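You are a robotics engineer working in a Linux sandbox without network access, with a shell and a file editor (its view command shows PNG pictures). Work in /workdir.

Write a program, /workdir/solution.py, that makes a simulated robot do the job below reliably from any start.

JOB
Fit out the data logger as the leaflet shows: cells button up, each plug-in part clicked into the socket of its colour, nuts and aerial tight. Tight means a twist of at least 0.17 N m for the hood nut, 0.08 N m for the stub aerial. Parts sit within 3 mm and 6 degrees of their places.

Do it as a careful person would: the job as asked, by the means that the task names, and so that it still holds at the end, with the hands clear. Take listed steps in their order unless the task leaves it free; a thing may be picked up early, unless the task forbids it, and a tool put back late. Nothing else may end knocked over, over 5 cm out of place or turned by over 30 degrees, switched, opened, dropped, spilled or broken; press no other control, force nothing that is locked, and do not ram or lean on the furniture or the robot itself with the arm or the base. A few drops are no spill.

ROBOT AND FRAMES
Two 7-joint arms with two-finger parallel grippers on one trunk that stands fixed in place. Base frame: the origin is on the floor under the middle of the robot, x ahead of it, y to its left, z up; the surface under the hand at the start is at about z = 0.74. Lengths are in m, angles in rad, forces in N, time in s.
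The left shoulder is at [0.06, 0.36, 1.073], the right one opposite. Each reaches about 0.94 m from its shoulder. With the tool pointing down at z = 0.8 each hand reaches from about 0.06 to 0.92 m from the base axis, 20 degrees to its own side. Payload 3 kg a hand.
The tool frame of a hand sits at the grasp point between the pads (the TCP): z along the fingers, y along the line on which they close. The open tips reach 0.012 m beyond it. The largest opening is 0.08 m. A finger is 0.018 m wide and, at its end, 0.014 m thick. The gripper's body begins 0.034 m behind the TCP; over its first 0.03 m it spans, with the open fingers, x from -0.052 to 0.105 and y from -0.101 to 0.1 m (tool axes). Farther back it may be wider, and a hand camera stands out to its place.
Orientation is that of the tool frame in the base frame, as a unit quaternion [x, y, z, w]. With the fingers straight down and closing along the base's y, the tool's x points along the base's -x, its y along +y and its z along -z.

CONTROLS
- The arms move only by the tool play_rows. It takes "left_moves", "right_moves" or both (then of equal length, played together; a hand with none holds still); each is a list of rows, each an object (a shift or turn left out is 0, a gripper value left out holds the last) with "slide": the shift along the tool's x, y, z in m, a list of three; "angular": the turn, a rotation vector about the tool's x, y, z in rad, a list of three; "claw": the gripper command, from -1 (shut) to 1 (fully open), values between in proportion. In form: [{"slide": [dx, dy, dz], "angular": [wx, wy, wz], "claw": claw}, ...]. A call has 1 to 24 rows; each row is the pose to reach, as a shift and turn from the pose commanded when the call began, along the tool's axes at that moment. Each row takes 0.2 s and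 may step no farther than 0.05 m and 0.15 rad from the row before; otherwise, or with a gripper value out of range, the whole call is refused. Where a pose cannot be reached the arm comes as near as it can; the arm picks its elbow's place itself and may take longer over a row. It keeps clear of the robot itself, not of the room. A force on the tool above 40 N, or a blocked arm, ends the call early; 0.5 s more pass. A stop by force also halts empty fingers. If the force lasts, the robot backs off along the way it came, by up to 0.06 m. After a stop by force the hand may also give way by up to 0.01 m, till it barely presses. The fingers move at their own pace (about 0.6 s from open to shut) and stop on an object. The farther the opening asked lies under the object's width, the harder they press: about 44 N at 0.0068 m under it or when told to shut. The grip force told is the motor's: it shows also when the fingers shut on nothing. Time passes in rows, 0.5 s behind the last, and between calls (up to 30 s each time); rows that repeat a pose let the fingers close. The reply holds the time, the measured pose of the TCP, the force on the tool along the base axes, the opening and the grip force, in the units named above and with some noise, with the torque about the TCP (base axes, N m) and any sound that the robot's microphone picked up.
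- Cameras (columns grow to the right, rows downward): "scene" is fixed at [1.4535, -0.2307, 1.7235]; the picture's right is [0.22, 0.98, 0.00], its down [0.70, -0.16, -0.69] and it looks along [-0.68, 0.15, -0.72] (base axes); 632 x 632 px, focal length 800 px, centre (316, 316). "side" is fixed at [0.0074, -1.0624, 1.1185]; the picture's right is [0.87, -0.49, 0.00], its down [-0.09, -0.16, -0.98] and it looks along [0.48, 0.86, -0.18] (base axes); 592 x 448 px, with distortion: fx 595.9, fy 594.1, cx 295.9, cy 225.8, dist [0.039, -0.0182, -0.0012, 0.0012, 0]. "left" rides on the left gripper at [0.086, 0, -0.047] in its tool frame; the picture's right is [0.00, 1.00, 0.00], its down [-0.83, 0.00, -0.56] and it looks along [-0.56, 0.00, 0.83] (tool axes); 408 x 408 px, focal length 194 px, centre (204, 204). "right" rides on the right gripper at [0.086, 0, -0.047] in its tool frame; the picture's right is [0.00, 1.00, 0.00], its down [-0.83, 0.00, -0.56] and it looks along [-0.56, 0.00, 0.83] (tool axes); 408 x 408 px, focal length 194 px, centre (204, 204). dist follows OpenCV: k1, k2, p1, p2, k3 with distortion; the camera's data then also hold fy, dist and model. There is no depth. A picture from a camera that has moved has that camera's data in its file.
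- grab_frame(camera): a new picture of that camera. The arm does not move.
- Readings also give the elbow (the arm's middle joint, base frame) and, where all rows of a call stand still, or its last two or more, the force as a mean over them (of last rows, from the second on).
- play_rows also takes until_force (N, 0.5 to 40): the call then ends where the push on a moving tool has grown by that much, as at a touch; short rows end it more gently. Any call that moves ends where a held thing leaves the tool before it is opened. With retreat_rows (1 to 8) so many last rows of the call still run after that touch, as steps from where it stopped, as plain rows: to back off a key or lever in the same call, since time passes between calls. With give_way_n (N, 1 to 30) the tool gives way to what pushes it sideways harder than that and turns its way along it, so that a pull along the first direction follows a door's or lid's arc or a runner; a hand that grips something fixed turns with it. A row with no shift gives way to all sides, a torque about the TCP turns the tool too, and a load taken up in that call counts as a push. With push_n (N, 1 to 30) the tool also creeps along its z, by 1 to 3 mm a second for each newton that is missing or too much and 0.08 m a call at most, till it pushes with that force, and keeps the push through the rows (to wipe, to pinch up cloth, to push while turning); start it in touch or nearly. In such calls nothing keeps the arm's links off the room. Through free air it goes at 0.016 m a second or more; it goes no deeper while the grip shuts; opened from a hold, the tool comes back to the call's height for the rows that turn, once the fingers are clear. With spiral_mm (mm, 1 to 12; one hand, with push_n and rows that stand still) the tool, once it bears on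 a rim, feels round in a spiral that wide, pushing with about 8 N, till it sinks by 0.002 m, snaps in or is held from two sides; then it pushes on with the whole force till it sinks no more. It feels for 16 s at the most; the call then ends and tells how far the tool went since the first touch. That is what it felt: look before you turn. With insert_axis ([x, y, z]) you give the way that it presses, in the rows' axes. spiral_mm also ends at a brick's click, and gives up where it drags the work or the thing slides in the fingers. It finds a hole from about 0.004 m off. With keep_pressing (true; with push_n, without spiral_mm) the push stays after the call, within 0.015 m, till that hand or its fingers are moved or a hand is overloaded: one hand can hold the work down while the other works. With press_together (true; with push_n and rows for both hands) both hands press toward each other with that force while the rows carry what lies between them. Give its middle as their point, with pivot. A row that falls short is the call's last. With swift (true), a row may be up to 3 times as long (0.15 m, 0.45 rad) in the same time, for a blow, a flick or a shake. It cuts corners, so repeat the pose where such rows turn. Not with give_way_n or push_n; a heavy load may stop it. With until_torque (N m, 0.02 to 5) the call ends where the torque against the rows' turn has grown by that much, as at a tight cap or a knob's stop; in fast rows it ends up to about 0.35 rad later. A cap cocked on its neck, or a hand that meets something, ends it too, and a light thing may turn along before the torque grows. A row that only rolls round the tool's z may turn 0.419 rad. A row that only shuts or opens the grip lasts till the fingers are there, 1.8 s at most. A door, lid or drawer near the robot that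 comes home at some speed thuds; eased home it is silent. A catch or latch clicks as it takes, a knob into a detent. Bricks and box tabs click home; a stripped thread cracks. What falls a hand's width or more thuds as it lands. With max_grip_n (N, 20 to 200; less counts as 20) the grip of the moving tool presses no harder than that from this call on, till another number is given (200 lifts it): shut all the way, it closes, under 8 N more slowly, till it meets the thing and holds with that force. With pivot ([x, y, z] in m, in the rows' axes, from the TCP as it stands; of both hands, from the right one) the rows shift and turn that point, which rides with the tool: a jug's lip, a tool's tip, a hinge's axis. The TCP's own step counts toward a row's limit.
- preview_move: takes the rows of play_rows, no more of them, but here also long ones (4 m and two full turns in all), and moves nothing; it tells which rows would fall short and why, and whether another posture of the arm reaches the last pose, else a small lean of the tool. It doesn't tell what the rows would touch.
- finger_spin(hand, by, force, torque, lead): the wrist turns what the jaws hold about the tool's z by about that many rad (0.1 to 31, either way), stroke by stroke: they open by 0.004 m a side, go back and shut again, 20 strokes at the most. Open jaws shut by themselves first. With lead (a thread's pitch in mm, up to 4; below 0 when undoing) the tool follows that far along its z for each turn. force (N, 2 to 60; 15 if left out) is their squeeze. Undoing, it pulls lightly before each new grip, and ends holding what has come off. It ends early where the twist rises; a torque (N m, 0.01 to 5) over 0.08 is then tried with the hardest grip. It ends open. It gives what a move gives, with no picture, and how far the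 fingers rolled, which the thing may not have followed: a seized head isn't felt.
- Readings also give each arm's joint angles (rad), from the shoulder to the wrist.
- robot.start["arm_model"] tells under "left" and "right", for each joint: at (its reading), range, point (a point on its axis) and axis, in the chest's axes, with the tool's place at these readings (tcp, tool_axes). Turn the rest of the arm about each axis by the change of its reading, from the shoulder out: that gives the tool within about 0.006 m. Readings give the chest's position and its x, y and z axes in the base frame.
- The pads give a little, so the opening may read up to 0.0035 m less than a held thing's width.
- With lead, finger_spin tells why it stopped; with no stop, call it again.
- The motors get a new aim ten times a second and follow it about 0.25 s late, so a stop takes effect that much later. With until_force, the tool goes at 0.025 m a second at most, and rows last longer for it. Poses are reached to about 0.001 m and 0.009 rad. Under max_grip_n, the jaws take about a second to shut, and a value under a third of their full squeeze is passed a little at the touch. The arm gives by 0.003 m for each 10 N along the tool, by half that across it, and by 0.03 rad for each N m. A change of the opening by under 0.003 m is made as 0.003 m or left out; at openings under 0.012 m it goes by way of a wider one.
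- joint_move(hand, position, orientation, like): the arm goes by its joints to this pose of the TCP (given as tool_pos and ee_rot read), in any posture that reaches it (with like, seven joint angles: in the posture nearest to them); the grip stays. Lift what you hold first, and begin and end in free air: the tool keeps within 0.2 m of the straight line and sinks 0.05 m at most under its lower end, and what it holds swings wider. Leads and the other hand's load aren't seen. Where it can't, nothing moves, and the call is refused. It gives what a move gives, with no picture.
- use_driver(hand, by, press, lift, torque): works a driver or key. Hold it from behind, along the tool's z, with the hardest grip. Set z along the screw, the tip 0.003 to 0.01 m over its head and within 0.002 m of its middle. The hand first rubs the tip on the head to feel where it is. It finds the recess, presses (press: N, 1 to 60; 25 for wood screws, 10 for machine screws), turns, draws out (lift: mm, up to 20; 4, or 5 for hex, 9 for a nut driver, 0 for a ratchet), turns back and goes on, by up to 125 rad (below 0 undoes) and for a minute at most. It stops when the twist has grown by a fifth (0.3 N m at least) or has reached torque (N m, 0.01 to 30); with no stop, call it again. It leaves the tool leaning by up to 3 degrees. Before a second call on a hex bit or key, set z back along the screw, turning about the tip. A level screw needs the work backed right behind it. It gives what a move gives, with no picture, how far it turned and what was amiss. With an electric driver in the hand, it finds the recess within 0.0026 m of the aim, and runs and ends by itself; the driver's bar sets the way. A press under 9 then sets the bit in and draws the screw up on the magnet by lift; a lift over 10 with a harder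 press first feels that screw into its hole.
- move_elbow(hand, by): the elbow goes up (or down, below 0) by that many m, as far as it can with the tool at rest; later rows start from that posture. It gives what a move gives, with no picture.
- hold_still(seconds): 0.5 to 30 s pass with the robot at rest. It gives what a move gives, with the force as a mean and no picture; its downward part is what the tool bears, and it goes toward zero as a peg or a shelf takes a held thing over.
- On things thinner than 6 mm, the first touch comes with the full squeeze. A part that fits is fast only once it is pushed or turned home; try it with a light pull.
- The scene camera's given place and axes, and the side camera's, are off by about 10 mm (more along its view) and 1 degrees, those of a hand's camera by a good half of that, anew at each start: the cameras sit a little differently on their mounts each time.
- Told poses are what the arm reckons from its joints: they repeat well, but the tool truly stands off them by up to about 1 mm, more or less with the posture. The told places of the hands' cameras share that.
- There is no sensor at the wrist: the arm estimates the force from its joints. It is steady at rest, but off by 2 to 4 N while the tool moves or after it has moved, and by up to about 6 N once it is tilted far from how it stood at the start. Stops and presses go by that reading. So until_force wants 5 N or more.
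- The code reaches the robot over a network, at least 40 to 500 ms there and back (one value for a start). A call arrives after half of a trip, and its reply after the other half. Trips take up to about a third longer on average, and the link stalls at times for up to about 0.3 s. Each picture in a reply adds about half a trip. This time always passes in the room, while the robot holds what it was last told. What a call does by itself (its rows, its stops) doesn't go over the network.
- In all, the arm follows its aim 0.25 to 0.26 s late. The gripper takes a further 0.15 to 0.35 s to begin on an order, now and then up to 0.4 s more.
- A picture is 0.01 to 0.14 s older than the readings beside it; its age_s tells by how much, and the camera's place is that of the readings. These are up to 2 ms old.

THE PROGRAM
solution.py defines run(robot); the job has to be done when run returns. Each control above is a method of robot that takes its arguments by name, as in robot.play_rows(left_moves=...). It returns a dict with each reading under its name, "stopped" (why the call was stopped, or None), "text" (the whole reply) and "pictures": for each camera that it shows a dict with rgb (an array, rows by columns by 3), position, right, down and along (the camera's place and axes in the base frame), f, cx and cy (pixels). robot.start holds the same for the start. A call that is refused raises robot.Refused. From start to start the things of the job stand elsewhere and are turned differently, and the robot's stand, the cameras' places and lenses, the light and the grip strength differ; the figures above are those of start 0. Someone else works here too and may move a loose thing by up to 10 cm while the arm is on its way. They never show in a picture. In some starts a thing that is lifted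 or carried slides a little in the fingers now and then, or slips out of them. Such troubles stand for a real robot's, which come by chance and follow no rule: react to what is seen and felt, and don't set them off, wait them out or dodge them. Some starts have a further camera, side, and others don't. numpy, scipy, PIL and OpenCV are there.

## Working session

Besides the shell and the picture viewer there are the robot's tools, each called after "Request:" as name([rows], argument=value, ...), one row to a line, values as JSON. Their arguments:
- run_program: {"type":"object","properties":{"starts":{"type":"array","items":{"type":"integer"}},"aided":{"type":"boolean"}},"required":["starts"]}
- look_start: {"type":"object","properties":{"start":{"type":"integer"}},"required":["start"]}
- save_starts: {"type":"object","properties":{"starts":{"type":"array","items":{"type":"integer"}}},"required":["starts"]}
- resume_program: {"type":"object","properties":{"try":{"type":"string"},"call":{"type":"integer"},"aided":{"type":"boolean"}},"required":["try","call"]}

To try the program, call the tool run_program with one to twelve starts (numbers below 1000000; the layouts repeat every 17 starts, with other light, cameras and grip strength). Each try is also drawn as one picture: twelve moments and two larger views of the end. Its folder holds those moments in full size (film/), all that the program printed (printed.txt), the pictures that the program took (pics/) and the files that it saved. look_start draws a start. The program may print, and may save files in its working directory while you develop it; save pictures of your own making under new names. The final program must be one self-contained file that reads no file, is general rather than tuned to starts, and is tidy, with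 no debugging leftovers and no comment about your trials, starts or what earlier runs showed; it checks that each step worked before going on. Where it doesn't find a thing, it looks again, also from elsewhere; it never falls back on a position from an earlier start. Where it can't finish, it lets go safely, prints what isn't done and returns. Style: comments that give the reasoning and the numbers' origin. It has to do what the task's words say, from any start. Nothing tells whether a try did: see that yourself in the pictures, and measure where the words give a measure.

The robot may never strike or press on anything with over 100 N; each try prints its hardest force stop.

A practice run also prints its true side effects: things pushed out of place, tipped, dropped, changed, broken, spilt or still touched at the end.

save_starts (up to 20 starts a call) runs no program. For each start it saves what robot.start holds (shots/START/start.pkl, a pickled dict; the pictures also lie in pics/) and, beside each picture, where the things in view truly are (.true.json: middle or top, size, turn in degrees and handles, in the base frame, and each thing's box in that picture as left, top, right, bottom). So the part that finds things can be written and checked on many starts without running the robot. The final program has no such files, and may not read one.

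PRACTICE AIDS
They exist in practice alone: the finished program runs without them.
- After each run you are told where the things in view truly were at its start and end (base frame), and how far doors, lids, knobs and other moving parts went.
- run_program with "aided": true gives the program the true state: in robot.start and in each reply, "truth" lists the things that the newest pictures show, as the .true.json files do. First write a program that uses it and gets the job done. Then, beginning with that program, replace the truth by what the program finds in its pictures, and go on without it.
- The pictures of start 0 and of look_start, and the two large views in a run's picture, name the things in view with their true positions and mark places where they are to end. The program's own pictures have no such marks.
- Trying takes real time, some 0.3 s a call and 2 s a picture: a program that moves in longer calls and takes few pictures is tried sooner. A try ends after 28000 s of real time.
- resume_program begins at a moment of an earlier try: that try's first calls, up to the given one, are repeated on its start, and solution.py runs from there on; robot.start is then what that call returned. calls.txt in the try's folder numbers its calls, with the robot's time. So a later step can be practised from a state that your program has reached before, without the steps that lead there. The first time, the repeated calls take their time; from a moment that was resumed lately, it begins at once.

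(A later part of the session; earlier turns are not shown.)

```bash
cd /workdir; cat src/a_maths.py src/e_arms.py
```

```text
import itertools
from functools import cached_property, lru_cache

import cv2
import numpy as np
from scipy.spatial.transform import Rotation

MM = 0.001
DEG = np.pi / 180
X, Y, Z = np.eye(3)


# ---------------------------------------------------------------- rigid motions

def unit(v):
    return v / (np.linalg.norm(v, axis=-1, keepdims=True) + 1e-12)


def turn(vector):
    """Rotation matrix of a rotation vector."""
    return cv2.Rodrigues(np.asarray(vector, float))[0]


def turn_of(matrix):
    """Rotation vector of a rotation matrix."""
    return Rotation.from_matrix(matrix[:3, :3]).as_rotvec()


def frame(place=(0, 0, 0), axes=None):
    pose = np.eye(4)
    pose[:3, 3] = place
    if axes is not None:
        pose[:3, :3] = axes
    return pose


def shift(x=0.0, y=0.0, z=0.0):
    return frame((x, y, z))


def spin(vector):
    return frame(axes=turn(vector))


def inverse(pose):
    return frame(-pose[:3, :3].T @ pose[:3, 3], pose[:3, :3].T)


def carry(pose, points):
    return np.asarray(points) @ pose[:3, :3].T + pose[:3, 3]


def nudged(pose, step):
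    """The pose shifted by step[:3] and turned about its own origin by step[3:], in base axes."""
    return frame(pose[:3, 3] + step[:3], turn(step[3:]) @ pose[:3, :3])


def difference(goal, pose):
    """The step that nudges pose onto goal."""
    return np.r_[goal[:3, 3] - pose[:3, 3], turn_of(goal[:3, :3] @ pose[:3, :3].T)]


def distance(a, b):
    return np.linalg.norm(a[:3, 3] - b[:3, 3])


def angle_between(a, b):
    return np.arccos(np.clip(unit(a) @ unit(b), -1, 1))


def swing(a, b):
    """The least rotation that takes direction a to direction b."""
    return turn(unit(np.cross(a, b)) * angle_between(a, b))


def heading(v):
    return np.arctan2(v[1], v[0])


def wrapped(angle):
    return (angle + np.pi) % (2 * np.pi) - np.pi


# Fingers down, closing along the base's y, the hand camera on the robot's side.
DOWN = np.diag([-1.0, 1.0, -1.0])


def hand_pose(place, yaw=0.0, pitch=0.0):
    """A downward hand; positive pitch turns its camera toward looking straight down."""
    return frame(place, turn(yaw * Z) @ turn(pitch * Y) @ DOWN)




# ---------------------------------------------------------------- arms

class Trouble(Exception):
    """A step went wrong in a way that a fresh look and another attempt may mend."""


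class Dropped(Trouble):
    """The held part has left the fingers."""


class Blocked(Trouble):
    """The arm met something, or could not get where it was sent."""


WIDEST = 80 * MM
LEAST_BEND = 0.8   # the elbow is straight at 0.47 rad; this leaves a centimetre of reach spare


def told_pose(picture):
    axes = np.transpose([picture["right"], picture["down"], picture["along"]])
    return frame(picture["position"], Rotation.from_matrix(axes).as_matrix())


def lean_and_yaw(pose):
    """Splits a hand's attitude into a turn about the vertical and then a lean from straight down."""
    lean = swing(-Z, pose[:3, 2])
    return turn_of(lean), heading((lean.T @ pose[:3, :3] @ DOWN)[:, 0])


def claw_for(opening):
    return min(1, 2 * opening / WIDEST - 1)


def is_near(goal, pose, within):
    error = difference(goal, pose)
    return np.linalg.norm(error[:3]) < within and np.linalg.norm(error[3:]) < within / 0.12


class Arm:
    """One arm: its readings, its kinematics and its moves."""

    def __init__(self, rig, name):
        self.rig, self.name = rig, name
        self.side = 1 if name == "left" else -1
        start = rig.reading
        model = start["arm_model"][name]
        chest = frame(start["chest position"], np.transpose(start["chest axes"]))
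        self.at = np.array(model["at"])
        self.lowest, self.highest = np.transpose(model["range"]) + np.array([[0.08], [-0.08]])
        self.pivots = carry(chest, model["point"])
        self.axes = unit(np.array(model["axis"]) @ chest[:3, :3].T)
        axes = Rotation.from_matrix(np.transpose(model["tool_axes"])).as_matrix()
        self.tool_at = chest @ frame(model["tcp"], axes)
        self.shoulder = self.pivots[1]
        self.told_mount = inverse(self.pose) @ told_pose(start["pictures"][name])
        self.mount = self.told_mount   # the camera in the tool frame, until it is calibrated
        self.light = None   # the bare table's tones in its camera
        # The part in the fingers, its pose in the tool frame and the opening when it was taken.
        self.held = self.hold = self.held_width = None

    def read(self, what):
        return np.array(self.rig.reading[f"{self.name}_{what}"])

    @property
    def pose(self):
        return frame(self.read("tool_pos"), Rotation.from_quat(self.read("ee_rot")).as_matrix())

    @property
    def width(self):
        return float(self.read("width"))

    def bearing(self, place):
        return heading(place - self.shoulder)

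    def forward(self, joints):
        """The tool's pose and Jacobian at these joint angles."""
        moved, axes, pivots = np.eye(4), [], []
        for axis, pivot, angle in zip(self.axes, self.pivots, joints - self.at):
            axes.append(moved[:3, :3] @ axis)
            pivots.append(carry(moved, pivot))
            rotation = turn(axis * angle)
            moved = moved @ frame(pivot - rotation @ pivot, rotation)
        pose = moved @ self.tool_at
        return pose, np.hstack([np.cross(axes, pose[:3, 3] - pivots), axes]).T

    def solve(self, pose):
        """Joint angles for a pose with the elbow up, as the arm carries it; None if out of reach."""
        wrist = pose[:3, 3] - 0.2 * pose[:3, 2]
        if np.linalg.norm(wrist - self.shoulder) > 0.85:
            return None
        bearing = self.bearing(wrist)
        middle = (self.lowest[6] + self.highest[6]) / 2
        roll = middle + wrapped(lean_and_yaw(pose)[1] - bearing - middle)
        joints = np.array([bearing * self.axes[0, 2], 0.2, 0, 2, 0, 1, roll])
        for _ in range(30):
            joints = np.clip(joints, self.lowest, self.highest)
            reached, jacobian = self.forward(joints)
            error = difference(pose, reached)
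            if np.linalg.norm(error[:3]) < 1 * MM and np.linalg.norm(error[3:]) < 0.01:
                return joints if joints[3] > LEAST_BEND else None
            # The third joint swings the elbow out sideways, so it is used least.
            freedom = jacobian * np.array([1, 1, 0.05, 1, 1, 1, 1])
            step = freedom.T @ np.linalg.solve(freedom @ jacobian.T + 1e-4 * np.eye(6), error)
            joints = joints + step * min(1, 0.4 / abs(step).max())
        return None

    def wound_yaw(self, pose, joints):
        """The hand's yaw, counted as far round as the last joint has gone."""
        rough = joints[6] + self.bearing(pose[:3, 3] - 0.2 * pose[:3, 2])
        return rough + wrapped(lean_and_yaw(pose)[1] - rough)

    def between(self, start, goal):
        """A straight path as a function of 0..1, turning the way round that the wrist allows."""
        (lean, yaw), (last_lean, last_yaw) = lean_and_yaw(start), lean_and_yaw(goal)
        turning = wrapped(last_yaw - yaw)
        joints = self.solve(goal) if abs(turning) > 5 * DEG else None
        if joints is not None:
            turning = self.wound_yaw(goal, joints) - self.wound_yaw(start, self.read("joint angles"))

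        def path(t):
            return frame(start[:3, 3] + t * (goal[:3, 3] - start[:3, 3]),
                         turn(lean + t * (last_lean - lean)) @ turn((yaw + t * turning) * Z) @ DOWN)
        return path, abs(turning) + np.linalg.norm(last_lean - lean)

    def play(self, rows, **options):
        """Plays rows, and raises if the arm was stopped by anything but what was asked for."""
        reply = self.rig.call("play_rows", **{f"{self.name}_moves": rows}, **options)
        why = reply["stopped"] or ""
        if self.held and self.width < self.held_width - 3 * MM:
            raise Dropped(f"the {self.held.name} left the fingers")
        if why and not options:
            raise Blocked(why)
        return reply

    def move(self, *goals, speed=0.2, opening=None, **options):
        """Goes straight from goal to goal; returns why it stopped, where options ask for a stop."""
        poses = [self.pose]
        for goal in goals:
            if goal is goals[-1] or not is_near(goal, poses[-1], 1 * MM):
                path, angle = self.between(poses[-1], goal)
                # Rows take 0.2 s and may turn 0.15 rad; a leg's first and last are half as long.
                count = int(max(distance(poses[-1], goal) / (0.2 * speed), angle / 0.135)) + 1
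                poses += [path(t) for t in np.r_[(np.arange(count) + 0.5) / count, 1]]
        claw = {} if opening is None else {"claw": claw_for(opening)}
        for first in range(0, len(poses) - 1, 24):
            steps = [inverse(poses[first]) @ pose for pose in poses[first + 1:first + 25]]
            reply = self.play([dict(slide=step[:3, 3].tolist(), angular=turn_of(step).tolist(), **claw)
                               for step in steps], **options)
            if reply["stopped"]:
                return reply["stopped"]
        if not options and not is_near(goals[-1], self.pose, 6 * MM):
            raise Blocked(f"the {self.name} arm fell short")
        return None

    def open(self, opening):
        self.held = None
        self.play([{"claw": claw_for(opening)}])

    def shut(self):
        # A limit above the full squeeze takes nothing from it, but the jaws meet the part gently.
        self.play([{"claw": -1}], max_grip_n=80)

    def take(self, part, hold):
        self.held, self.hold, self.held_width = part, hold, self.width


class Rig:
    """The robot: both arms and the newest readings."""

    def __init__(self, robot):
        self.robot, self.reading = robot, robot.start
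        self.arms = [Arm(self, "left"), Arm(self, "right")]

    def call(self, control, **arguments):
        self.reading = getattr(self.robot, control)(**arguments)
        return self.reading

    def other(self, arm):
        return self.arms[arm is self.arms[0]]
```

```bash
cd /workdir; cat src/h_plans.py src/c_kit.py
```

```text
# ---------------------------------------------------------------- planning grasps

MARGINS = np.array([1.5, 3, 5, 10]) * MM
# What a plan is charged for clearing none, one, ... or all of the margins.
CROWDING = (np.inf, 3, 1, 0.3, 0)
EXCHANGE = np.array([0.42, 0.0, 0.87])   # between the shoulders, where both wrists move freely


@lru_cache(maxsize=None)
def hand_points(opening):
    """Points over the front and sides of the hand, at an opening in whole millimetres."""
    solids = hand_shape(10 * opening).solids + HAND_BACK.solids
    skin = [row[:3] for solid in solids
            for row in solid.skin(3 * MM if solid.radius < 20 * MM else 8 * MM) if row[5] > -0.5]
    return np.vstack([skin, *(solid.corners for solid in solids)])


def hand_at(pose, opening):
    return carry(pose, hand_points(round(opening / MM)))


class Room:
    """Where a hand may go: everything on the table, grown by each of MARGINS.

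    Hands come and go straight up and down, so a pose that is clear has a clear way to it.
    """

    def __init__(self, kit, things):
        pieces = pieces_of(things) + [carry(kit, ASIDE.corners)]
        self.maps = [HeightMap(kit, pieces, margin) for margin in MARGINS]

    def crowding(self, points):
        cleared = itertools.takewhile(lambda heights: heights.air(points) > 1 * MM, self.maps)
        return CROWDING[len(list(cleared))]

    def lift(self, points):
        """How far the points have to rise to be well clear; below 0 if they are."""
        return 8 * MM - self.maps[-1].air(points)


def awkwardness(arm, pose):
    """What a pose costs an arm: turning its wrist far, and reaching into the other's side."""
    across = -arm.side * pose[1, 3]
    joints = arm.solve(pose) if across < 0.27 else None
    if joints is None:
        return np.inf
    return 0.15 * abs(joints[6] + 0.4) + 6 * max(0, across - 0.05) + max(0, 1.1 - joints[3])


class Grasp:
    """A way to take hold of a part; hold is the part's pose in the tool frame afterwards."""

    def __init__(self, part, pose, width, opening, hold, cost):
        self.part, self.pose, self.hold, self.cost = part, pose, hold, cost
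        self.width, self.opening = width, opening


def closings(part, widths):
    """The part's axes that pads can close along, if it were turned so; with the width there."""
    pose, kind = part.pose, part.kind
    if not kind.is_round:
        spins = [pose]
    elif abs(pose[2, 2]) > 0.95:
        spins = [pose @ spin(angle * Z) for angle in np.arange(0, 180, 15) * DEG]
    else:
        spins = [frame(pose[:3, 3], np.transpose([level := unit(np.cross(Z, pose[:3, 2])),
                                                  np.cross(pose[:3, 2], level), pose[:3, 2]]))]
    for spun, index, sign in itertools.product(spins, range(3), (1, -1)):
        if widths[index] and abs(spun[2, index]) < 0.72:
            yield spun, sign * spun[:3, index], widths[index]


def grasps(part, role, room):
    """The grasps in a role that the room leaves free, cheapest first."""
    kind, found = part.kind, []
    if role == "fit" and part.pose[2, 2] < np.cos(10 * DEG):
        return found
    # Leaning gives reach and room. The camera keeps the hand from leaning far to its side, and a
    # lean across the jaws turns the part with it, which only the board may need.
    pitches = (0, 15, -15, 30, -25, 40) if role != "fit" or kind is BOARD else (0,)
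    rolls = (0, 5, -5, 10, -10) if kind is BOARD else (0,)
    # How far beyond the TCP the part lies: best in the pads' groove, but the tips must clear the floor.
    depths = {0: 0, 1.5: 0.5} if role == "fit" or kind.is_large else {
        3: 0, 5.5: 0.1, 7.4: 0.3, 9: 2}
    sideways = (0, 4, -4) if role == "move" and not kind.is_large else (0,)
    for point, widths in kind.holds[role]:
        for (pose, closing, width), pitch, roll in itertools.product(closings(part, widths), pitches, rolls):
            axes = (turn((heading(closing) - 90 * DEG) * Z) @ turn(pitch * DEG * Y)
                    @ turn(roll * DEG * X) @ DOWN)
            # The pads square the part up as they close.
            squared = axes.T @ swing(closing, axes[:, 1]) @ pose[:3, :3]
            axis, best = squared[:, 2], None
            if role == "give" and axis[2] < -0.3:
                continue
            # A hand that closes on the foot must pass the wider body above it.
            widest = width + 4 * MM * (role == "give" and not kind.is_round)
            for (depth, charge), aside, play in itertools.product(depths.items(), sideways, (9, 5)):
                cost = (charge + abs(pitch) / 30 + abs(roll) / 5 + abs(aside) / 8 + 0.7 * (play < 9)
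                        + 8 * abs(point[1]) + 0.5 * (width == widths[2]))
                if best is not None and cost >= best.cost:
                    continue
                at = np.array([aside, 0, depth]) * MM
                if role == "give":
                    at += axis * (FINGER_HALF * abs(axis[0]) + FINGER_REACH * max(axis[2], 0) - at @ axis)
                hand, opening = frame(carry(pose, point) - axes @ at, axes), widest + play * MM
                cost += room.crowding(hand_at(hand, opening)) if opening <= WIDEST else np.inf
                if cost < (best.cost if best else np.inf):
                    best = Grasp(part, hand, width, opening, frame(at - squared @ point, squared), cost)
            found += [best] * (best is not None)
    return sorted(found, key=lambda grasp: grasp.cost)


def clears_part(grasp):
    """Whether the open hand stays off the very part that it is to take."""
    points = hand_at(inverse(grasp.part.pose) @ grasp.pose, grasp.opening)
    return grasp.part.shape.gap(points).min() > 0.7 * MM


def seatings(kind, seat):
    """The poses in which a part sits rightly in its seat."""
    step = 15 if kind.is_round else 360 if kind is BOARD else 180
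    return [seat @ spin(angle * DEG * Z) for angle in range(0, 360, step)]


def placing(arm, kind, hold, width, seat, room):
    """The cheapest way for a hand with this hold to seat its part: (cost, the part's pose)."""
    options = [(room.crowding(hand_at(pose @ inverse(hold), width + 6 * MM)), pose)
               for pose in seatings(kind, seat)]
    options = [(cost + awkwardness(arm, pose @ inverse(hold)), pose) for cost, pose in options if cost < np.inf]
    return min(options, key=lambda option: option[0], default=(np.inf, None))


def hands_gap(giver_opening, relative, taker_opening):
    """The least gap between the hands while the taker comes in along its fingers."""
    points = np.vstack([hand_at(relative @ shift(z=-back * MM), taker_opening) for back in (0, 12, 30)])
    points = points[np.linalg.norm(points, axis=1) < 0.17]
    return min(hand_shape(10 * round(giver_opening / MM)).gap(points).min(), HAND_BACK.gap(points).min())


class Handover:
    """Where the giver offers a part, and the grasp with which the taker takes it there."""

    def __init__(self, offer, grasp):
        self.offer, self.grasp = offer, grasp


def handover(giver, kind, hold, width, seat, room):
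    """Plans how a part held by its foot passes to the other hand; None if it can't."""
    taker, best = giver.rig.other(giver), None
    point, widths = kind.holds["fit"][0]
    firm = widths.max()
    for angle in np.arange(0, 360, 90 if kind.is_round else 180) * DEG:
        taken = inverse(frame(point, turn(angle * Z) @ DOWN))
        relative = hold @ inverse(taken)
        gap = hands_gap(width, relative, firm + 12 * MM)
        if gap < 2.5 * MM:
            continue
        cost = 1 + max(0, 6 - gap / MM) / 4 + placing(taker, kind, taken, firm, seat, room)[0]
        # The hands point toward each other along y, and as far downward as they can.
        level = swing(Z - relative[:3, 2], -giver.side * Y)
        options = [turn(roll * Y) @ level for roll in np.arange(0, 360, 15) * DEG]
        for axes in sorted(options, key=lambda axes: axes[2] @ (Z + relative[:3, 2] - 0.1 * X))[:8]:
            offer = frame(EXCHANGE, axes)
            points = np.vstack([hand_at(offer, width), hand_at(offer @ relative, firm)])
            offer[2, 3] += max(0, room.lift(points) + 10 * MM)
            total = cost + awkwardness(giver, offer) + awkwardness(taker, offer @ relative)
            if total < (best.grasp.cost if best else np.inf):
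                best = Handover(offer, Grasp(None, offer @ relative, firm, firm + 12 * MM, taken, total))
                break
    return best


class Plan:
    """Which arm takes a part, how, and what for: to "fit" it, to "give" it or to "move" it."""

    def __init__(self, arm, grasp, role, cost):
        self.arm, self.grasp, self.role, self.cost = arm, grasp, role, cost


def best_plan(arms, part, roles, room, seat):
    """The cheapest plan for a part; roles maps each that may be used to what is charged for it."""
    best, kind = None, part.kind
    for role, charge in roles.items():
        sequels = {}
        for grasp, arm in itertools.product(grasps(part, role, room), arms):
            cost = charge + grasp.cost
            if best and cost >= best.cost:
                break
            cost += awkwardness(arm, grasp.pose)
            if cost >= (best.cost if best else np.inf) or not clears_part(grasp):
                continue
            key = arm, np.round(grasp.hold[:3] / (0.05, 0.05, 0.05, 4 * MM)).astype(int).tobytes()
            if key not in sequels and role != "move":
                task = arm, kind, grasp.hold, grasp.width, seat, room
                passing = handover(*task) if role == "give" else None
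                sequels[key] = placing(*task)[0] if role == "fit" else passing.grasp.cost if passing else np.inf
            cost += sequels.get(key, 0)
            if cost < (best.cost if best else np.inf):
                best = Plan(arm, grasp, role, cost)
    return best


def parking(arm, part, kit, room):
    """Where to put the held part down: in front of the mat, clear of the rest, in both arms' reach."""
    kind, hold = part.kind, arm.hold
    attitude = levelled(kind, frame(axes=(arm.pose @ hold)[:3, :3]))
    ring = [35 * MM * turn(angle * Z) @ X for angle in np.arange(0, 360, 45) * DEG] + [np.zeros(3)]
    # The board keeps its way round. A lying part is best taken again with its head to the front left.
    lead, wish = (X, 0) if abs(attitude[2, 2]) > 0.7 else (Z, 45 * DEG)
    first = wish - heading(attitude[:3, :3] @ lead)
    spots = [np.array([kit[0, 3] - back, y, 0]) for back in (0.19, 0.24, 0.29) for y in np.arange(-0.18, 0.23, 0.03)]
    for spot, more in itertools.product(sorted(spots, key=lambda s: np.hypot(s[0] - 0.46, s[1] - 0.05)),
                                        (0, 30, -30, 60, -60, 90, -90, 135, -135, 180)):
        pose = frame(spot) @ spin((first + more * DEG) * Z) @ attitude
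        pose[2, 3] += kit[2, 3] - MAT_THICKNESS - carry(pose, kind.shape.corners)[:, 2].min()
        around = carry(pose, kind.shape.bulk) + np.array(ring)[:, None]
        hand = pose @ inverse(hold)
        if (room.maps[0].air(around.reshape(-1, 3)) > -1 * MM and awkwardness(arm, hand) < np.inf
                and room.crowding(hand_at(shift(z=3 * MM) @ hand, arm.width + 10 * MM)) < 1):
            return pose
    raise Trouble(f"there is no free place for the {part.name}")


# ---------------------------------------------------------------- the kit and the hand
# All sizes are in mm, measured in close-up pictures. The kit's frame lies on the mat under the
# middle of the base, x toward the leaflet. A part's z is its axis, upward when it is fitted.

CUPS = [(36, y) for y in (80, 40, 0, -40)]
RING = (36, -80)
STUDS = [(0, 111), (0, -111)]
MAT_THICKNESS = 10 * MM

BASE = Shape(
    [box(144, 260, (0, 8), "white", plain=True)]
    + [box(14, 262, (0, 14), "white", (x, 0), plain=True) for x in (-73, 73)]
    + [box(160, 14, (0, 14), "white", (0, y), plain=True) for y in (-131, 131)]
    + [rod(33.8, (8, 22.8), "black", at) for at in CUPS]
    + [rod(27, (22, 22.8), "black", at, mark=True) for at in CUPS]
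    + [rod(27.5, (8, 19), "orange", RING), rod(20.6, (18, 19), "orange", RING, mark=True)]
    + [box(47.6, 9.6, (8, 19.2), "black", (-32, y)) for y in (-91, 0, 91)]
    + [rod(4, (19, 25), "silver", (-18, y), plain=True) for y in (-91, 91)]
    + [rod(12, (8, 69), "silver", at) for at in STUDS]
    + [rod(5.8, (69, 85.5), "silver", at) for at in STUDS], spacing=5 * MM)

# Empty holders for the plug-in parts.
HOLDERS = Shape([box(12.5, length, (0, 9), "silver", at) for at, length in (
    ((-75, -210), 17.4), ((-75, -255), 17.4), ((-75, -300), 20.4), ((-20, -210), 17.4),
    ((-20, -255), 14.4), ((-20, -300), 17.4), ((35, -255), 26.4))])
# The two bars on which the board lies at first.
RACK = Shape([box(44, 12, (0, 12), "silver", (147, y), plain=True) for y in (-60, 60)])
MAT = box(315, 710, (-10, 0), "mat", (32.5, -5))
TABLE = box(740, 1230, (-40, -10), "table", (-40, 85))
# The leaflet leans back by 30 degrees; slabs stand in for its slope.
LEAFLET = Shape([box(200, 430, (-10, top), "white", (313 + 0.577 * below, 0), plain=True)
                 for below, top in itertools.pairwise([*range(-10, 90, 4), *range(90, 271, 20)])])
# Other things lie on the table beyond the hood, so the hands keep 10 cm above it there.
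ASIDE = box(810, 300, (-10, 90), "table", (-5, 550))

# Each socket's place along the board and its length, from the board's middle.
SOCKETS = {"red": (72, 17.4), "yellow": (49, 17.4), "white": (26, 17.4), "blue": (3, 17.4),
           "pink": (-19, 14.4), "black": (-42, 20.2), "silver": (-70, 26.3)}
SOCKET_X, SOCKET_TOP = -6, 11.2
FINGER_REACH, FINGER_HALF = 12 * MM, 9 * MM


@lru_cache(maxsize=None)
def hand_shape(opening):
    """The hand in its tool frame, at an opening given in whole tenths of a millimetre."""
    solids = [box(42, 202, (-112, -34), "white", plain=True)]
    for side in (-1, 1):
        face = opening / 20
        solids += [box(18, 9, (-5, 10.3), "black", (0, side * (face + 4.7))),
                   box(18, 5, (-6, 12), "white", (0, side * (face + 11.6)), plain=True),
                   box(18, 6, (-24, -6), "white", (0, side * (face + 11.2)), foot=(22, 10),
                       foot_at=(0, side * (face + 21)), plain=True),
                   box(22, 16, (-34, -24), "white", (0, side * (face + 18)), plain=True)]
    return Shape(solids)


# What its own camera can't see of the hand: a cable box, the camera, its bracket and the wrist.
HAND_BACK = Shape([box(26, 32, (-82, -45), "black", (-40, 0), plain=True),
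                   box(38, 28, (-84, -45), "black", (95, 0), plain=True),
                   box(60, 12, (-98, -66), "black", (50, 0), plain=True),
                   box(96, 96, (-160, -112), "white", plain=True)])


class Kind:
    """A sort of loose part.

    Each of grips, foot and waists is a point of the part with the widths there along its x, y and
    z (0 where the pads may not close that way). A grip is where the TCP holds it to fit it. The
    foot is as far as a hand may cover it that passes it to the other. Waists will do to move it.
    It is recognised by its sign, which lies perch above the ground.
    """

    def __init__(self, name, solids, grips, foot=None, waists=None, rests=(), spacing=3 * MM,
                 sign=None, perch=0):
        self.name, self.shape = name, Shape(solids, spacing)
        self.sign, self.perch = Shape(sign) if sign else self.shape, perch * MM
        self.colour = max(self.sign.solids, key=lambda solid: solid.radius).colour
        self.is_round = all(solid.smooth for solid in solids)
        self.is_large = self.shape.radius > 50 * MM
        self.holds = {role: np.array(stations) * MM for role, stations in
                      dict(fit=grips, give=[foot] if foot else [], move=waists or grips).items()}
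        self.rests = [np.eye(3)] + [turn(np.array(rest) * DEG) for rest in rests]

    def lean(self, up):
        """The angle from the nearest way of lying still, given "up" in the part's own axes."""
        if self.is_round:
            return np.min([abs(np.arccos(np.clip(up[..., 2], -1, 1)) - np.arccos(rest[2, 2]))
                           for rest in self.rests], 0)
        return np.arccos(np.clip(np.max([abs(up @ rest[2]) for rest in self.rests], 0), -1, 1))


def station(z, widths, at=(0, 0)):
    return (*at, z), (*widths, 0, 0)[:3]


def plug_in(name, colour, width, length, tongue="black"):
    """A plug or module: a body 12 mm thick on a tongue."""
    shoulder = TONGUE - length / 2
    solids = [box(width - 0.3, 11.6, (shoulder, length / 2), colour),
              box(width - 5, 6, (-length / 2, shoulder), tongue)]
    # The fingertips, 12 mm beyond the TCP, stay 3 mm above the socket.
    return Kind(name, solids, [station(shoulder + 15, (0, 12))], station(shoulder - 1.5, (width - 5, 6)),
                [station(TONGUE / 2, (width, 12)), station(0, (0, 0, length))],
                rests=(ON_FACE, ON_SIDE, ON_HEAD))


TONGUE = 8.4
ON_FACE, ON_SIDE, ON_HEAD = (90, 0, 0), (0, 90, 0), (180, 0, 0)
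PLUGS = [plug_in(f"{colour} plug", colour, 16, 25) for colour in ("blue", "white", "yellow", "red")]
MODULES = [plug_in("radio module", "silver", 25, 36), plug_in("memory module", "black", 19, 32),
           plug_in("fuse", "pink", 13, 22, tongue="gold")]
CELL = Kind("cell", [rod(26, (-25, 11), "purple"), rod(26, (11, 23), "white"),
                     rod(8, (23, 25), "silver", plain=True)],
            [station(21, (26,))], station(3, (26,)),
            [station(0, (26, 0, 50)), station(12, (26,)), station(-12, (26,))], rests=(ON_FACE, ON_HEAD))
CANISTER = Kind("desiccant canister", [rod(19.8, (-18, 9.7), "orange"), rod(20, (9.7, 17.6), "white")],
                [station(17, (20,))], station(0, (20,)),
                [station(0, (20, 0, 36)), station(8, (20,))], rests=(ON_FACE, ON_HEAD))
NUT = Kind("nut", [rod(14.6, (-10, -1), "black"), rod(25, (-1, 9.8), "black"),
                   rod(6, (9, 9.8), "black", mark=True)],
           [station(10, (24,))], station(-2.5, (14.5,)),
           [station(4.5, (24,)), station(0, (0, 0, 20))], rests=(ON_FACE, ON_HEAD))
AERIAL = Kind("aerial", [rod(23, (-33, -19.5), "black"), rod(16, (-19.5, -16.5), "black", foot=23),
                         rod(11.8, (-16.5, 31), "black", foot=16),
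                         rod(6, (31, 34), "black", foot=11.8, plain=True)],
              [station(19, (13,))], station(2.5, (15.5,)),
              [station(-5, (15.5,)), station(8, (14,)), station(-26, (23,)), station(0.5, (0, 0, 67))],
              rests=(ON_FACE, (96, 0, 0)))
# The board is held by any of its sockets.
BOARD = Kind("circuit board",
             [box(50.4, 194, (0, 2), "green")]
             + [box(12.5, length, (2, SOCKET_TOP), colour, (SOCKET_X, y))
                for colour, (y, length) in SOCKETS.items()]
             + [rod(5.7, (1, 2), "black", (14, y), mark=True) for y in (-91, 91)],
             [station(16, (12.5,), (SOCKET_X, y)) for y, _ in SOCKETS.values()], spacing=4 * MM)
# The hood is held and known by the block on it. Its walls are see-through and make poor edges.
HOOD_BLOCK = [box(24, 54.3, (65, 82.4), "black"), rod(7.5, (82.4, 92.4), "gold")]
HOOD = Kind("hood",
            [box(144, 260, (0, 65), "clear", plain=True), box(144, 260, (64, 65), "white", mark=True)]
            + HOOD_BLOCK + [rod(7.8, (64, 65), "black", at, mark=True) for at in STUDS],
            [station(79.5, (24,))], spacing=6 * MM, sign=HOOD_BLOCK, perch=65)
```

```bash
cd /workdir; cat src/i_job.py
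```

```text
# ---------------------------------------------------------------- the job

class Step:
    """One part to fit: its seat in its host's frame (mm), and how far above that it first may touch."""

    def __init__(self, kind, host, place, entry, yaw=0, name=None):
        self.kind, self.host, self.entry, self.name = kind, host, entry * MM, name or kind.name
        self.seat = frame(np.array(place) * MM, turn(yaw * DEG * Z))


# In the leaflet's order. The base's floor is 8 mm high, its rails 20 mm, the hood's top 73 mm.
STEPS = ([Step(CELL, None, (*at, 34), 14, name=f"cell {i + 1}") for i, at in enumerate(CUPS)]
         + [Step(CANISTER, None, (*RING, 26), 11), Step(BOARD, None, (-32, 0, 20), 6)]
         + [Step(kind, BOARD, (SOCKET_X, SOCKETS[kind.colour][0],
                               SOCKET_TOP - TONGUE - kind.shape.corners[:, 2].min() / MM), TONGUE, 90)
            for kind in PLUGS + MODULES]
         + [Step(HOOD, None, (0, 0, 8), 15)]
         + [Step(NUT, None, (*at, 83.5), 12, name=f"nut {i + 1}") for i, at in enumerate(STUDS)]
         + [Step(AERIAL, HOOD, (0, 0, 82.4 + 33), 10)])
# The twist to reach in N m: half as much again as asked for, since the wrist only estimates it.
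TWISTS = {NUT: 0.25, AERIAL: 0.12}
TOUCH = 8   # N; the force reading wanders by up to 6 N


class Workshop:
    """What the robot knows of the table, and how it looks and moves there."""

    def __init__(self, robot):
        self.rig = Rig(robot)
        self.arms = self.rig.arms
        self.base = None
        self.loose, self.fitted = [], []

    @property
    def kit(self):
        return self.base.pose

    def things(self, without=()):
        """Everything that stands on the table."""
        fixed = [Thing(shape, self.kit) for shape in (HOLDERS, RACK, LEAFLET)]
        return [thing for thing in [self.base, *fixed, *self.fitted, *self.loose] if thing not in without]

    def room(self, without=()):
        return Room(self.kit, self.things(without))

    def search(self, views, sought=(), also=()):
        known = self.things(sought)
        floors = [carry(self.kit, solid.corners) for solid in BASE.solids[:1] + RACK.solids]
        floors += [part.pieces()[0] for part in known if isinstance(part, Part) and part.kind.is_large]
        return Search(views, self.kit, known + list(also), HeightMap(self.kit, floors))

    # ------------------------------------------------------------ moving

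    def travel(self, arm, goal, opening=None):
        """Goes up, across and down to the goal, high enough to clear everything on the way."""
        other = self.rig.other(arm)
        nearest = max(other.side * arm.pose[1, 3], other.side * goal[1, 3])
        if not other.held and other.side * other.pose[1, 3] < min(nearest + 0.36, 0.45):
            self.rest(other)
        self.carry_over(arm, goal, opening)

    def carry_over(self, arm, goal, opening=None):
        start, room = arm.pose, self.room()
        points = hand_at(np.eye(4), max(arm.width, opening or 0))
        if arm.held:
            points = np.vstack([points, carry(arm.hold, arm.held.shape.bulk)])
        path, _ = arm.between(start, goal)
        poses = [path(t) for t in np.linspace(0, 1, 40)]
        lifts = np.array([room.lift(carry(pose, points)) for pose in poses])
        top = np.max(lifts + [pose[2, 3] for pose in poses])
        corners = [shift(z=max(0, top - end[2, 3])) @ end for end in (start, goal) if lifts.max() > 0]
        arm.move(*corners, goal, opening=opening)

    def rest(self, arm):
        self.carry_over(arm, hand_pose((0.34, 0.47 * arm.side, 0.98)), None if arm.held else WIDEST)

    # ------------------------------------------------------------ looking

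    def look(self, arm):
        self.rig.call("hold_still", seconds=0.5)   # the arm is still settling when a move returns
        return View(arm, self.rig.robot.grab_frame(camera=arm.name)["pictures"][arm.name])

    def view_of(self, arm, target, eye, yaw=None):
        """Looks at the target from the eye, or from nearer the shoulder where that can't be."""
        room = self.room()
        yaws = np.arange(-180, 180, 30) * DEG if yaw is None else [yaw]
        now = lean_and_yaw(arm.pose)[1]
        for retreat in np.arange(0, 0.3, 0.03):
            options = []
            for turned, pitch in itertools.product(yaws, np.array([30, 15, 0, -15, -30]) * DEG):
                pose = hand_pose((0, 0, 0), turned, pitch)
                pose[:3, 3] = eye + retreat * unit(arm.shoulder - eye) - (pose @ arm.mount)[:3, 3]
                x, y, depth = carry(inverse(pose @ arm.mount), target)
                # The fingers fill the picture from 0.3 of the focal length below its middle.
                if abs(x) < 0.65 * depth and -0.7 * depth < y < 0.12 * depth:
                    cost = np.hypot(x, y + 0.2 * depth) / depth + abs(pitch) + abs(wrapped(turned - now))
                    options.append((cost, pose))
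            for _, pose in sorted(options, key=lambda option: option[0]):
                if room.lift(hand_at(pose, WIDEST)) < -8 * MM and awkwardness(arm, pose) < np.inf:
                    self.travel(arm, pose, WIDEST)
                    return [self.look(arm)]
        return []

    def find_base(self):
        """Finds the base roughly: from where the hands are, or else from above other places."""
        for place in (None, (0.55, 0.1), (0.55, 0.3), (0.4, 0.0), (0.65, 0.2)):
            for arm in self.arms:
                if place:
                    arm.move(hand_pose((place[0], arm.side * (place[1] + 0.15), 1.07), pitch=10 * DEG))
                match, pose = rough_kit(self.look(arm))
                if match > 0.35:   # the base gives 0.4 to 0.7, other things 0.25 at most
                    self.base = Thing(BASE, pose)
                    return
        raise Trouble("the logger's base is nowhere to be seen")

    def calibrate(self, arm):
        """Finds how the camera truly sits on the hand, from views of the base with the wrist turned."""
        for height in (0.22, 0.25, 0.28):
            views = []
            for yaw in np.array([-100, -50, 50, 0]) * DEG * arm.side:
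                middle = self.base.place
                views += self.view_of(arm, middle, middle + height * Z - 0.07 * turn(yaw * Z) @ X, yaw)
            if len(views) >= 3:
                rough_mount(arm, views)
                match, pose = max(map(rough_kit, views), key=lambda found: found[0])
                base = Thing(BASE, pose)
                if match > 0.35 and fit_mount(arm, base, views) < 0.6:
                    self.base = base
                    return views
        raise Trouble(f"the {arm.name} camera can't be calibrated")

    def tour(self, arm, stops, jitter=0.0):
        """Views of places given in the kit's frame."""
        targets = [carry(self.kit, (x + jitter, y + jitter, 0)) for x, y in stops]
        return [view for target in targets
                for view in self.view_of(arm, target, target + (-0.08 + 2 * jitter, 0, 0.23))]

    def survey(self, kinds, views=()):
        """Finds all the loose parts anew; looks farther round, and from elsewhere, for missing ones."""
        left, right = self.arms
        views = list(views)
        for jitter in (0, 0.04, -0.04):
            views += self.tour(left, [(0.05, 0.3), (-0.05, 0.24), (0.1, 0.03), (-0.17, 0.05)], jitter)
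            views += self.tour(right, [(-0.13, -0.18), (0.02, -0.18), (0.17, -0.2), (0.17, -0.36),
                                       (0.02, -0.37), (-0.13, -0.37)], jitter)
            if jitter:
                views += self.tour(right, [(-0.27, -0.4), (-0.27, -0.18), (0, -0.04)], jitter)
                views += self.tour(left, [(0, 0.1), (-0.27, 0.1), (-0.22, 0.3)], jitter)
            self.loose = self.search(views, self.loose).find(kinds, carry(self.kit, (-0.04, -0.04, 0)), (0.34, 0.47))
            if len(self.loose) == len(kinds):
                return
            views = views[-10:]

    def inspect(self, part):
        """Takes a close look at a part and its neighbours; gives the views."""
        arm = self.arms[int(part.place[1] < 0)]
        scale = 1.6 if part.kind.is_large else 1
        target = carry(part.pose, part.kind.sign.middle)
        views = [view for offset in ((-0.06, 0.06, 0.125), (0.03, 0, 0.135), (-0.06, -0.06, 0.125))
                 for view in self.view_of(arm, target, target + scale * np.array(offset))]
        near = [part] + [other for other in self.loose if other is not part and not other.kind.is_large
                         and distance(other.pose, part.pose) < 70 * MM]
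        search = self.search(views, near)
        found = search.find([other.kind for other in near], target, 90 * MM)
        for other in near:
            same = [new for new in found if new.kind is other.kind]
            new = min(same, key=lambda new: distance(new.pose, other.pose), default=None)
            if new is None and other is part:
                raise Trouble(f"the {part.name} is not where it was")
            if new is not None:
                found.remove(new)
                other.pose, other.quality = new.pose, new.quality
        return views


class Job(Workshop):
    """Carries out the steps."""

    def __init__(self, robot):
        super().__init__(robot)
        self.todo = list(STEPS)
        self.doubted = None   # where a last look lately failed to see a part

    def run(self):
        self.find_base()
        self.survey([step.kind for step in self.todo],
                    [view for arm in self.arms for view in self.calibrate(arm)])
        self.persist(self.secure_board)
        self.finish()

    def finish(self):
        while self.todo:
            self.persist(self.advance)
            self.todo.pop(0)

    def persist(self, action):
        """Repeats an action until it is through, with a fresh look after every trouble."""
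        shaken = False
        for _ in range(12):
            try:
                if shaken:
                    shaken = self.recover()
                if action():
                    return
            except Trouble as trouble:
                print(f"{self.todo[0].name}: {trouble}")
                shaken = True
        raise Trouble("too many attempts have failed")

    def recover(self):
        """Empties the hands and finds the loose parts again."""
        self.let_go()
        self.survey([step.kind for step in self.todo])

    def let_go(self):
        for arm in self.arms:
            if arm.held and arm.width < arm.held_width - 3 * MM:
                arm.held = None
            if arm.held:
                self.park(arm)

    def seat_of(self, step):
        host = next((part for part in self.fitted if part.kind is step.host), self.base)
        return host, host.pose @ step.seat

    def candidates(self, kind):
        parts = [part for part in self.loose if part.kind is kind]
        if not parts:
            raise Trouble(f"no {kind.name} is to be seen")
        return parts

    def secure_board(self):
        """Brings the board nearer if, once the cells stand in the way, no hand could take it."""
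        board = self.candidates(BOARD)[0]
        *before, step = STEPS[:[step.kind for step in STEPS].index(BOARD) + 1]
        gone = [part for part in self.loose if part.kind in (CELL, CANISTER, BOARD)]
        room = Room(self.kit, self.things(gone) + [Part(s.kind, self.kit @ s.seat) for s in before])
        plan = best_plan(self.arms, board, {"fit": 0}, room, self.kit @ step.seat)
        if plan is None or plan.grasp.cost > 3.5:
            self.fetch(board)
            return False
        return True

    def advance(self):
        """Works on the next step; tells whether its part is fitted now."""
        step = self.todo[0]
        strays = [part for part in self.loose
                  if BASE.solids[0].gap(carry(inverse(self.kit), part.place) * (1, 1, 0)) < 10 * MM]
        if strays:
            part = strays[0]
        else:
            parts = self.candidates(step.kind)
            part = parts[0] if len(parts) == 1 else min(parts, key=lambda p: self.plan(p, step).cost)
        arm = self.fetch(part, step if part.kind is step.kind else None)
        if arm:
            self.fit(arm, step)
        return bool(arm)

    # ------------------------------------------------------------ taking parts

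    def plan(self, part, step, without=()):
        """The cheapest plan to fit a part in a step, or, failing that, to move it to a better place."""
        roles = {"fit": 0, "give": 0, "move": 4 + 4 * part.moves} if step else {"move": 0}
        seat = step and self.seat_of(step)[1]
        plan = best_plan(self.arms, part, roles, self.room([part, *without]), seat)
        return plan or Plan(None, None, None, np.inf)

    def in_the_way(self, part, step, cost):
        """The neighbour that had best be moved first, if any."""
        near = sorted((other for other in self.loose if other is not part and not other.moves
                       and not other.kind.is_large and distance(other.pose, part.pose) < 0.13),
                      key=lambda other: distance(other.pose, part.pose))[:6]
        options = [(self.plan(other, None).cost + 4, other) for other in near]
        totals = [effort + self.plan(part, step, [other]).cost if effort < cost else np.inf
                  for effort, other in options]
        if min(totals, default=np.inf) < cost:
            return near[np.argmin(totals)]
        return next((other for effort, other in options if effort < np.inf == cost), None)

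    def fetch(self, part, step=None):
        """Gives the arm that holds the part ready to fit; None where a part was only moved."""
        views = self.inspect(part)
        plan = self.plan(part, step)
        neighbour = self.in_the_way(part, step, plan.cost) if plan.cost > 7 else None
        if neighbour:
            views, plan = self.inspect(neighbour), self.plan(neighbour, None)
        if plan.arm is None:
            raise Trouble(f"no hand can get at the {part.name}")
        self.pick(plan.arm, plan.grasp, views)
        if plan.role == "move":
            self.park(plan.arm)
            return None
        return self.hand_over(plan.arm, step) if plan.role == "give" else plan.arm

    def pick(self, arm, grasp, views):
        part = grasp.part
        on_part = inverse(part.pose) @ grasp.pose
        room = self.room([part])
        self.travel(arm, shift(z=40 * MM) @ grasp.pose, grasp.opening)
        # A last look shows whether someone has moved the part, and this posture's own small error.
        last, before = self.look(arm), part.pose
        search = self.search([last], [part])
        if not search.track(part, (2, 2, 0.4), (0.1, 0.1, 3)) or distance(part.pose, before) > 4 * MM:
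            part.pose = before
            if self.doubted is None or distance(self.doubted, before) > 3 * MM:
                self.doubted = before
                raise Trouble(f"the {part.name} seems to have moved")
        else:
            fit_edges(part, [*views, last], leeway((2, 2, 0.3), (0.1, 0.1, 3)), search.known, (1.5,))
        goal = part.pose @ on_part
        goal[2, 3] = grasp.pose[2, 3]
        # The arm's own error is the same along one line, so the second move takes it out.
        arm.move(shift(z=22 * MM) @ goal, speed=0.06)
        if arm.move(goal, until_force=TOUCH):
            if arm.pose[2, 3] > goal[2, 3] + 2.5 * MM:
                raise Blocked(f"the fingers met something above the {part.name}")
        self.close_on(arm, grasp)
        self.loose.remove(part)
        arm.take(part, grasp.hold)
        arm.move(shift(z=25 * MM) @ arm.pose, speed=0.06)

    def close_on(self, arm, grasp):
        arm.shut()
        # The pads give, and a round part sinks into their groove.
        if not -4 * MM < arm.width - grasp.width < 3 * MM:
            width = arm.width
            arm.open(grasp.opening)
            raise Trouble(f"the fingers closed to {width / MM:.0f} mm, not {grasp.width / MM:.0f} mm")

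    def check_hold(self, arm, views, also=()):
        """Measures how the part sits in the fingers, where it may have slid or swivelled."""
        part, tool = arm.held, arm.pose
        search = self.search(views, also=also)
        for swivel in (3 if part.kind.is_large else 8, 0.3):
            part.pose = tool @ arm.hold
            search.track(part, (1.5, 0.2, 3), (0.3, swivel, 0.3), tool[:3, :3])
            hold = inverse(tool) @ part.pose
            if np.linalg.norm(difference(hold, arm.hold)[3:]) > (1.5 if part.kind.is_large else 5) * DEG:
                break
        arm.hold = hold

    def hand_over(self, giver, step):
        """Passes a part held by its foot to the other hand, which takes it by its head."""
        part, taker = giver.held, self.rig.other(giver)
        plan = handover(giver, part.kind, giver.hold, giver.width, self.seat_of(step)[1], self.room())
        if plan is None:
            raise Trouble(f"the {part.name} can't be handed over as it is held")
        grasp = plan.grasp
        self.travel(giver, plan.offer)
        ready = grasp.pose @ shift(z=-45 * MM)
        self.carry_over(taker, shift(y=taker.side * 0.09) @ ready, grasp.opening)
        taker.move(ready)
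        try:
            views = [self.look(giver), self.look(taker)]
            offered = giver.pose @ giver.hold
            self.check_hold(giver, views, [view.hand for view in views])
            goal = giver.pose @ giver.hold @ inverse(grasp.hold)
            if hands_gap(giver.width, inverse(giver.pose) @ goal, grasp.opening) < 1 * MM:
                raise Trouble(f"the {part.name} has slid too far to be handed over")
            taker.move(goal @ shift(z=-22 * MM), speed=0.06)
            if taker.move(goal, until_force=TOUCH) and not is_near(goal, taker.pose, 2.5 * MM):
                raise Blocked("the hands met")
            self.close_on(taker, grasp)
            giver.open(giver.width + 18 * MM)
            taker.take(part, grasp.hold)
        finally:
            taker.move(taker.pose @ shift(z=-50 * MM), speed=0.1)
            giver.move(shift(y=giver.side * 0.1) @ giver.pose)
        return taker

    def park(self, arm):
        """Puts the held part down on a free place."""
        part = arm.held
        self.travel(arm, shift(z=30 * MM) @ parking(arm, part, self.kit, self.room()) @ inverse(arm.hold))
        self.check_hold(arm, [self.look(arm)])
        goal = parking(arm, part, self.kit, self.room()) @ inverse(arm.hold)
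        self.travel(arm, shift(z=12 * MM) @ goal)
        arm.move(shift(z=-3 * MM) @ goal, until_force=TOUCH)
        part.pose, part.moves = arm.pose @ arm.hold, part.moves + 1
        self.release(arm)
        self.loose.append(part)

    def release(self, arm):
        arm.open(arm.width + 10 * MM)
        arm.move(shift(z=40 * MM) @ arm.pose, speed=0.08)

    # ------------------------------------------------------------ fitting parts

    def fit(self, arm, step):
        part, (host, seat) = arm.held, self.seat_of(step)
        _, pose = placing(arm, part.kind, arm.hold, arm.width, seat, self.room())
        if pose is None:
            raise Trouble(f"the hand has no room to fit the {part.name}")
        self.travel(arm, shift(z=step.entry + 16 * MM) @ pose @ inverse(arm.hold))
        view = self.look(arm)
        self.check_hold(arm, [view])
        # Seen from this very posture, the host is off by the same millimetre as the hand.
        seen = Thing(host.shape, host.pose)
        fit_edges(seen, [view], leeway((1, 1, 0.3), (0.05, 0.05, 0.4)), [part, *self.things([host])])
        pose = seen.pose @ inverse(host.pose) @ pose
        goal = pose @ inverse(arm.hold)
        arm.move(shift(z=step.entry + 6 * MM) @ goal, speed=0.04)
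        arm.move(shift(z=-1 * MM) @ goal, until_force=TOUCH)
        self.press(arm, step, pose)
        part.pose = arm.pose @ arm.hold
        if part.kind in TWISTS:
            self.tighten(arm, part)
        self.release(arm)
        self.confirm(arm, part, step, pose)

    def press(self, arm, step, seat):
        """Feels for the hole if the part stands on its rim, and pushes the part home."""
        kind = step.kind
        height = (arm.pose @ arm.hold)[2, 3] - seat[2, 3]
        down = (-arm.pose[2, :3]).tolist()
        force = 10 if kind in TWISTS else 15 if kind.is_large else 28
        if height > step.entry - 3 * MM:
            arm.play([{}] * 8, push_n=force, spiral_mm=4, insert_axis=down)
        elif kind not in TWISTS:
            arm.play([{}] * 12, push_n=force, insert_axis=down)

    def tighten(self, arm, part):
        """Turns a nut or the aerial until the twist rises, and once more to see that it stays."""
        arm.held, stops = None, 0
        for _ in range(6):
            reply = self.rig.call("finger_spin", hand=arm.name, by=31, force=20,
                                  torque=TWISTS[part.kind], lead=1.0)
            stops = stops + 1 if "torque asked" in (reply["stopped"] or "") else 0
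            if stops == 2:
                part.pose = frame((arm.pose @ arm.hold)[:3, 3], part.pose[:3, :3])
                return
        self.release(arm)
        raise Trouble(f"the {part.name} doesn't get tight")

    def confirm(self, arm, part, step, seat):
        """Looks whether the part sits in its seat, and books it as fitted if so."""
        views = [self.look(arm)]
        if part.kind.is_large:
            middle = carry(seat, part.kind.sign.middle)
            for side in (1, -1):
                views += self.view_of(arm, middle, middle + (-0.08, side * 0.06, 0.19))
        part.pose = frame((*seat[:2, 3], max(seat[2, 3], part.place[2])), seat[:3, :3])
        turns = (1, 1, 1) if part.kind.is_large else (2, 2, 1)
        there = self.search(views).track(part, (1, 1, 3), turns)
        off, tilt = distance(part.pose, seat), angle_between(part.pose[:3, 2], seat[:3, 2])
        if not there or off > 2.5 * MM or tilt > 5 * DEG:
            raise Trouble(f"the {part.name} doesn't sit in its place")
        if part.kind.is_large:
            part.pose = frame((*part.place[:2], seat[2, 3]), swing(part.pose[:3, 2], Z) @ part.pose[:3, :3])
        self.fitted.append(part)


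def run(robot):
    job = Job(robot)
    try:
        job.run()
    except (Trouble, robot.Refused) as trouble:
        print(f"Giving up, as {trouble}. Not done: {', '.join(step.name for step in job.todo)}.")
    for action in (job.let_go, *(lambda arm=arm: job.rest(arm) for arm in job.arms)):
        try:
            if job.base:
                action()
        except (Trouble, robot.Refused) as trouble:
            print(f"While clearing the hands: {trouble}")
```

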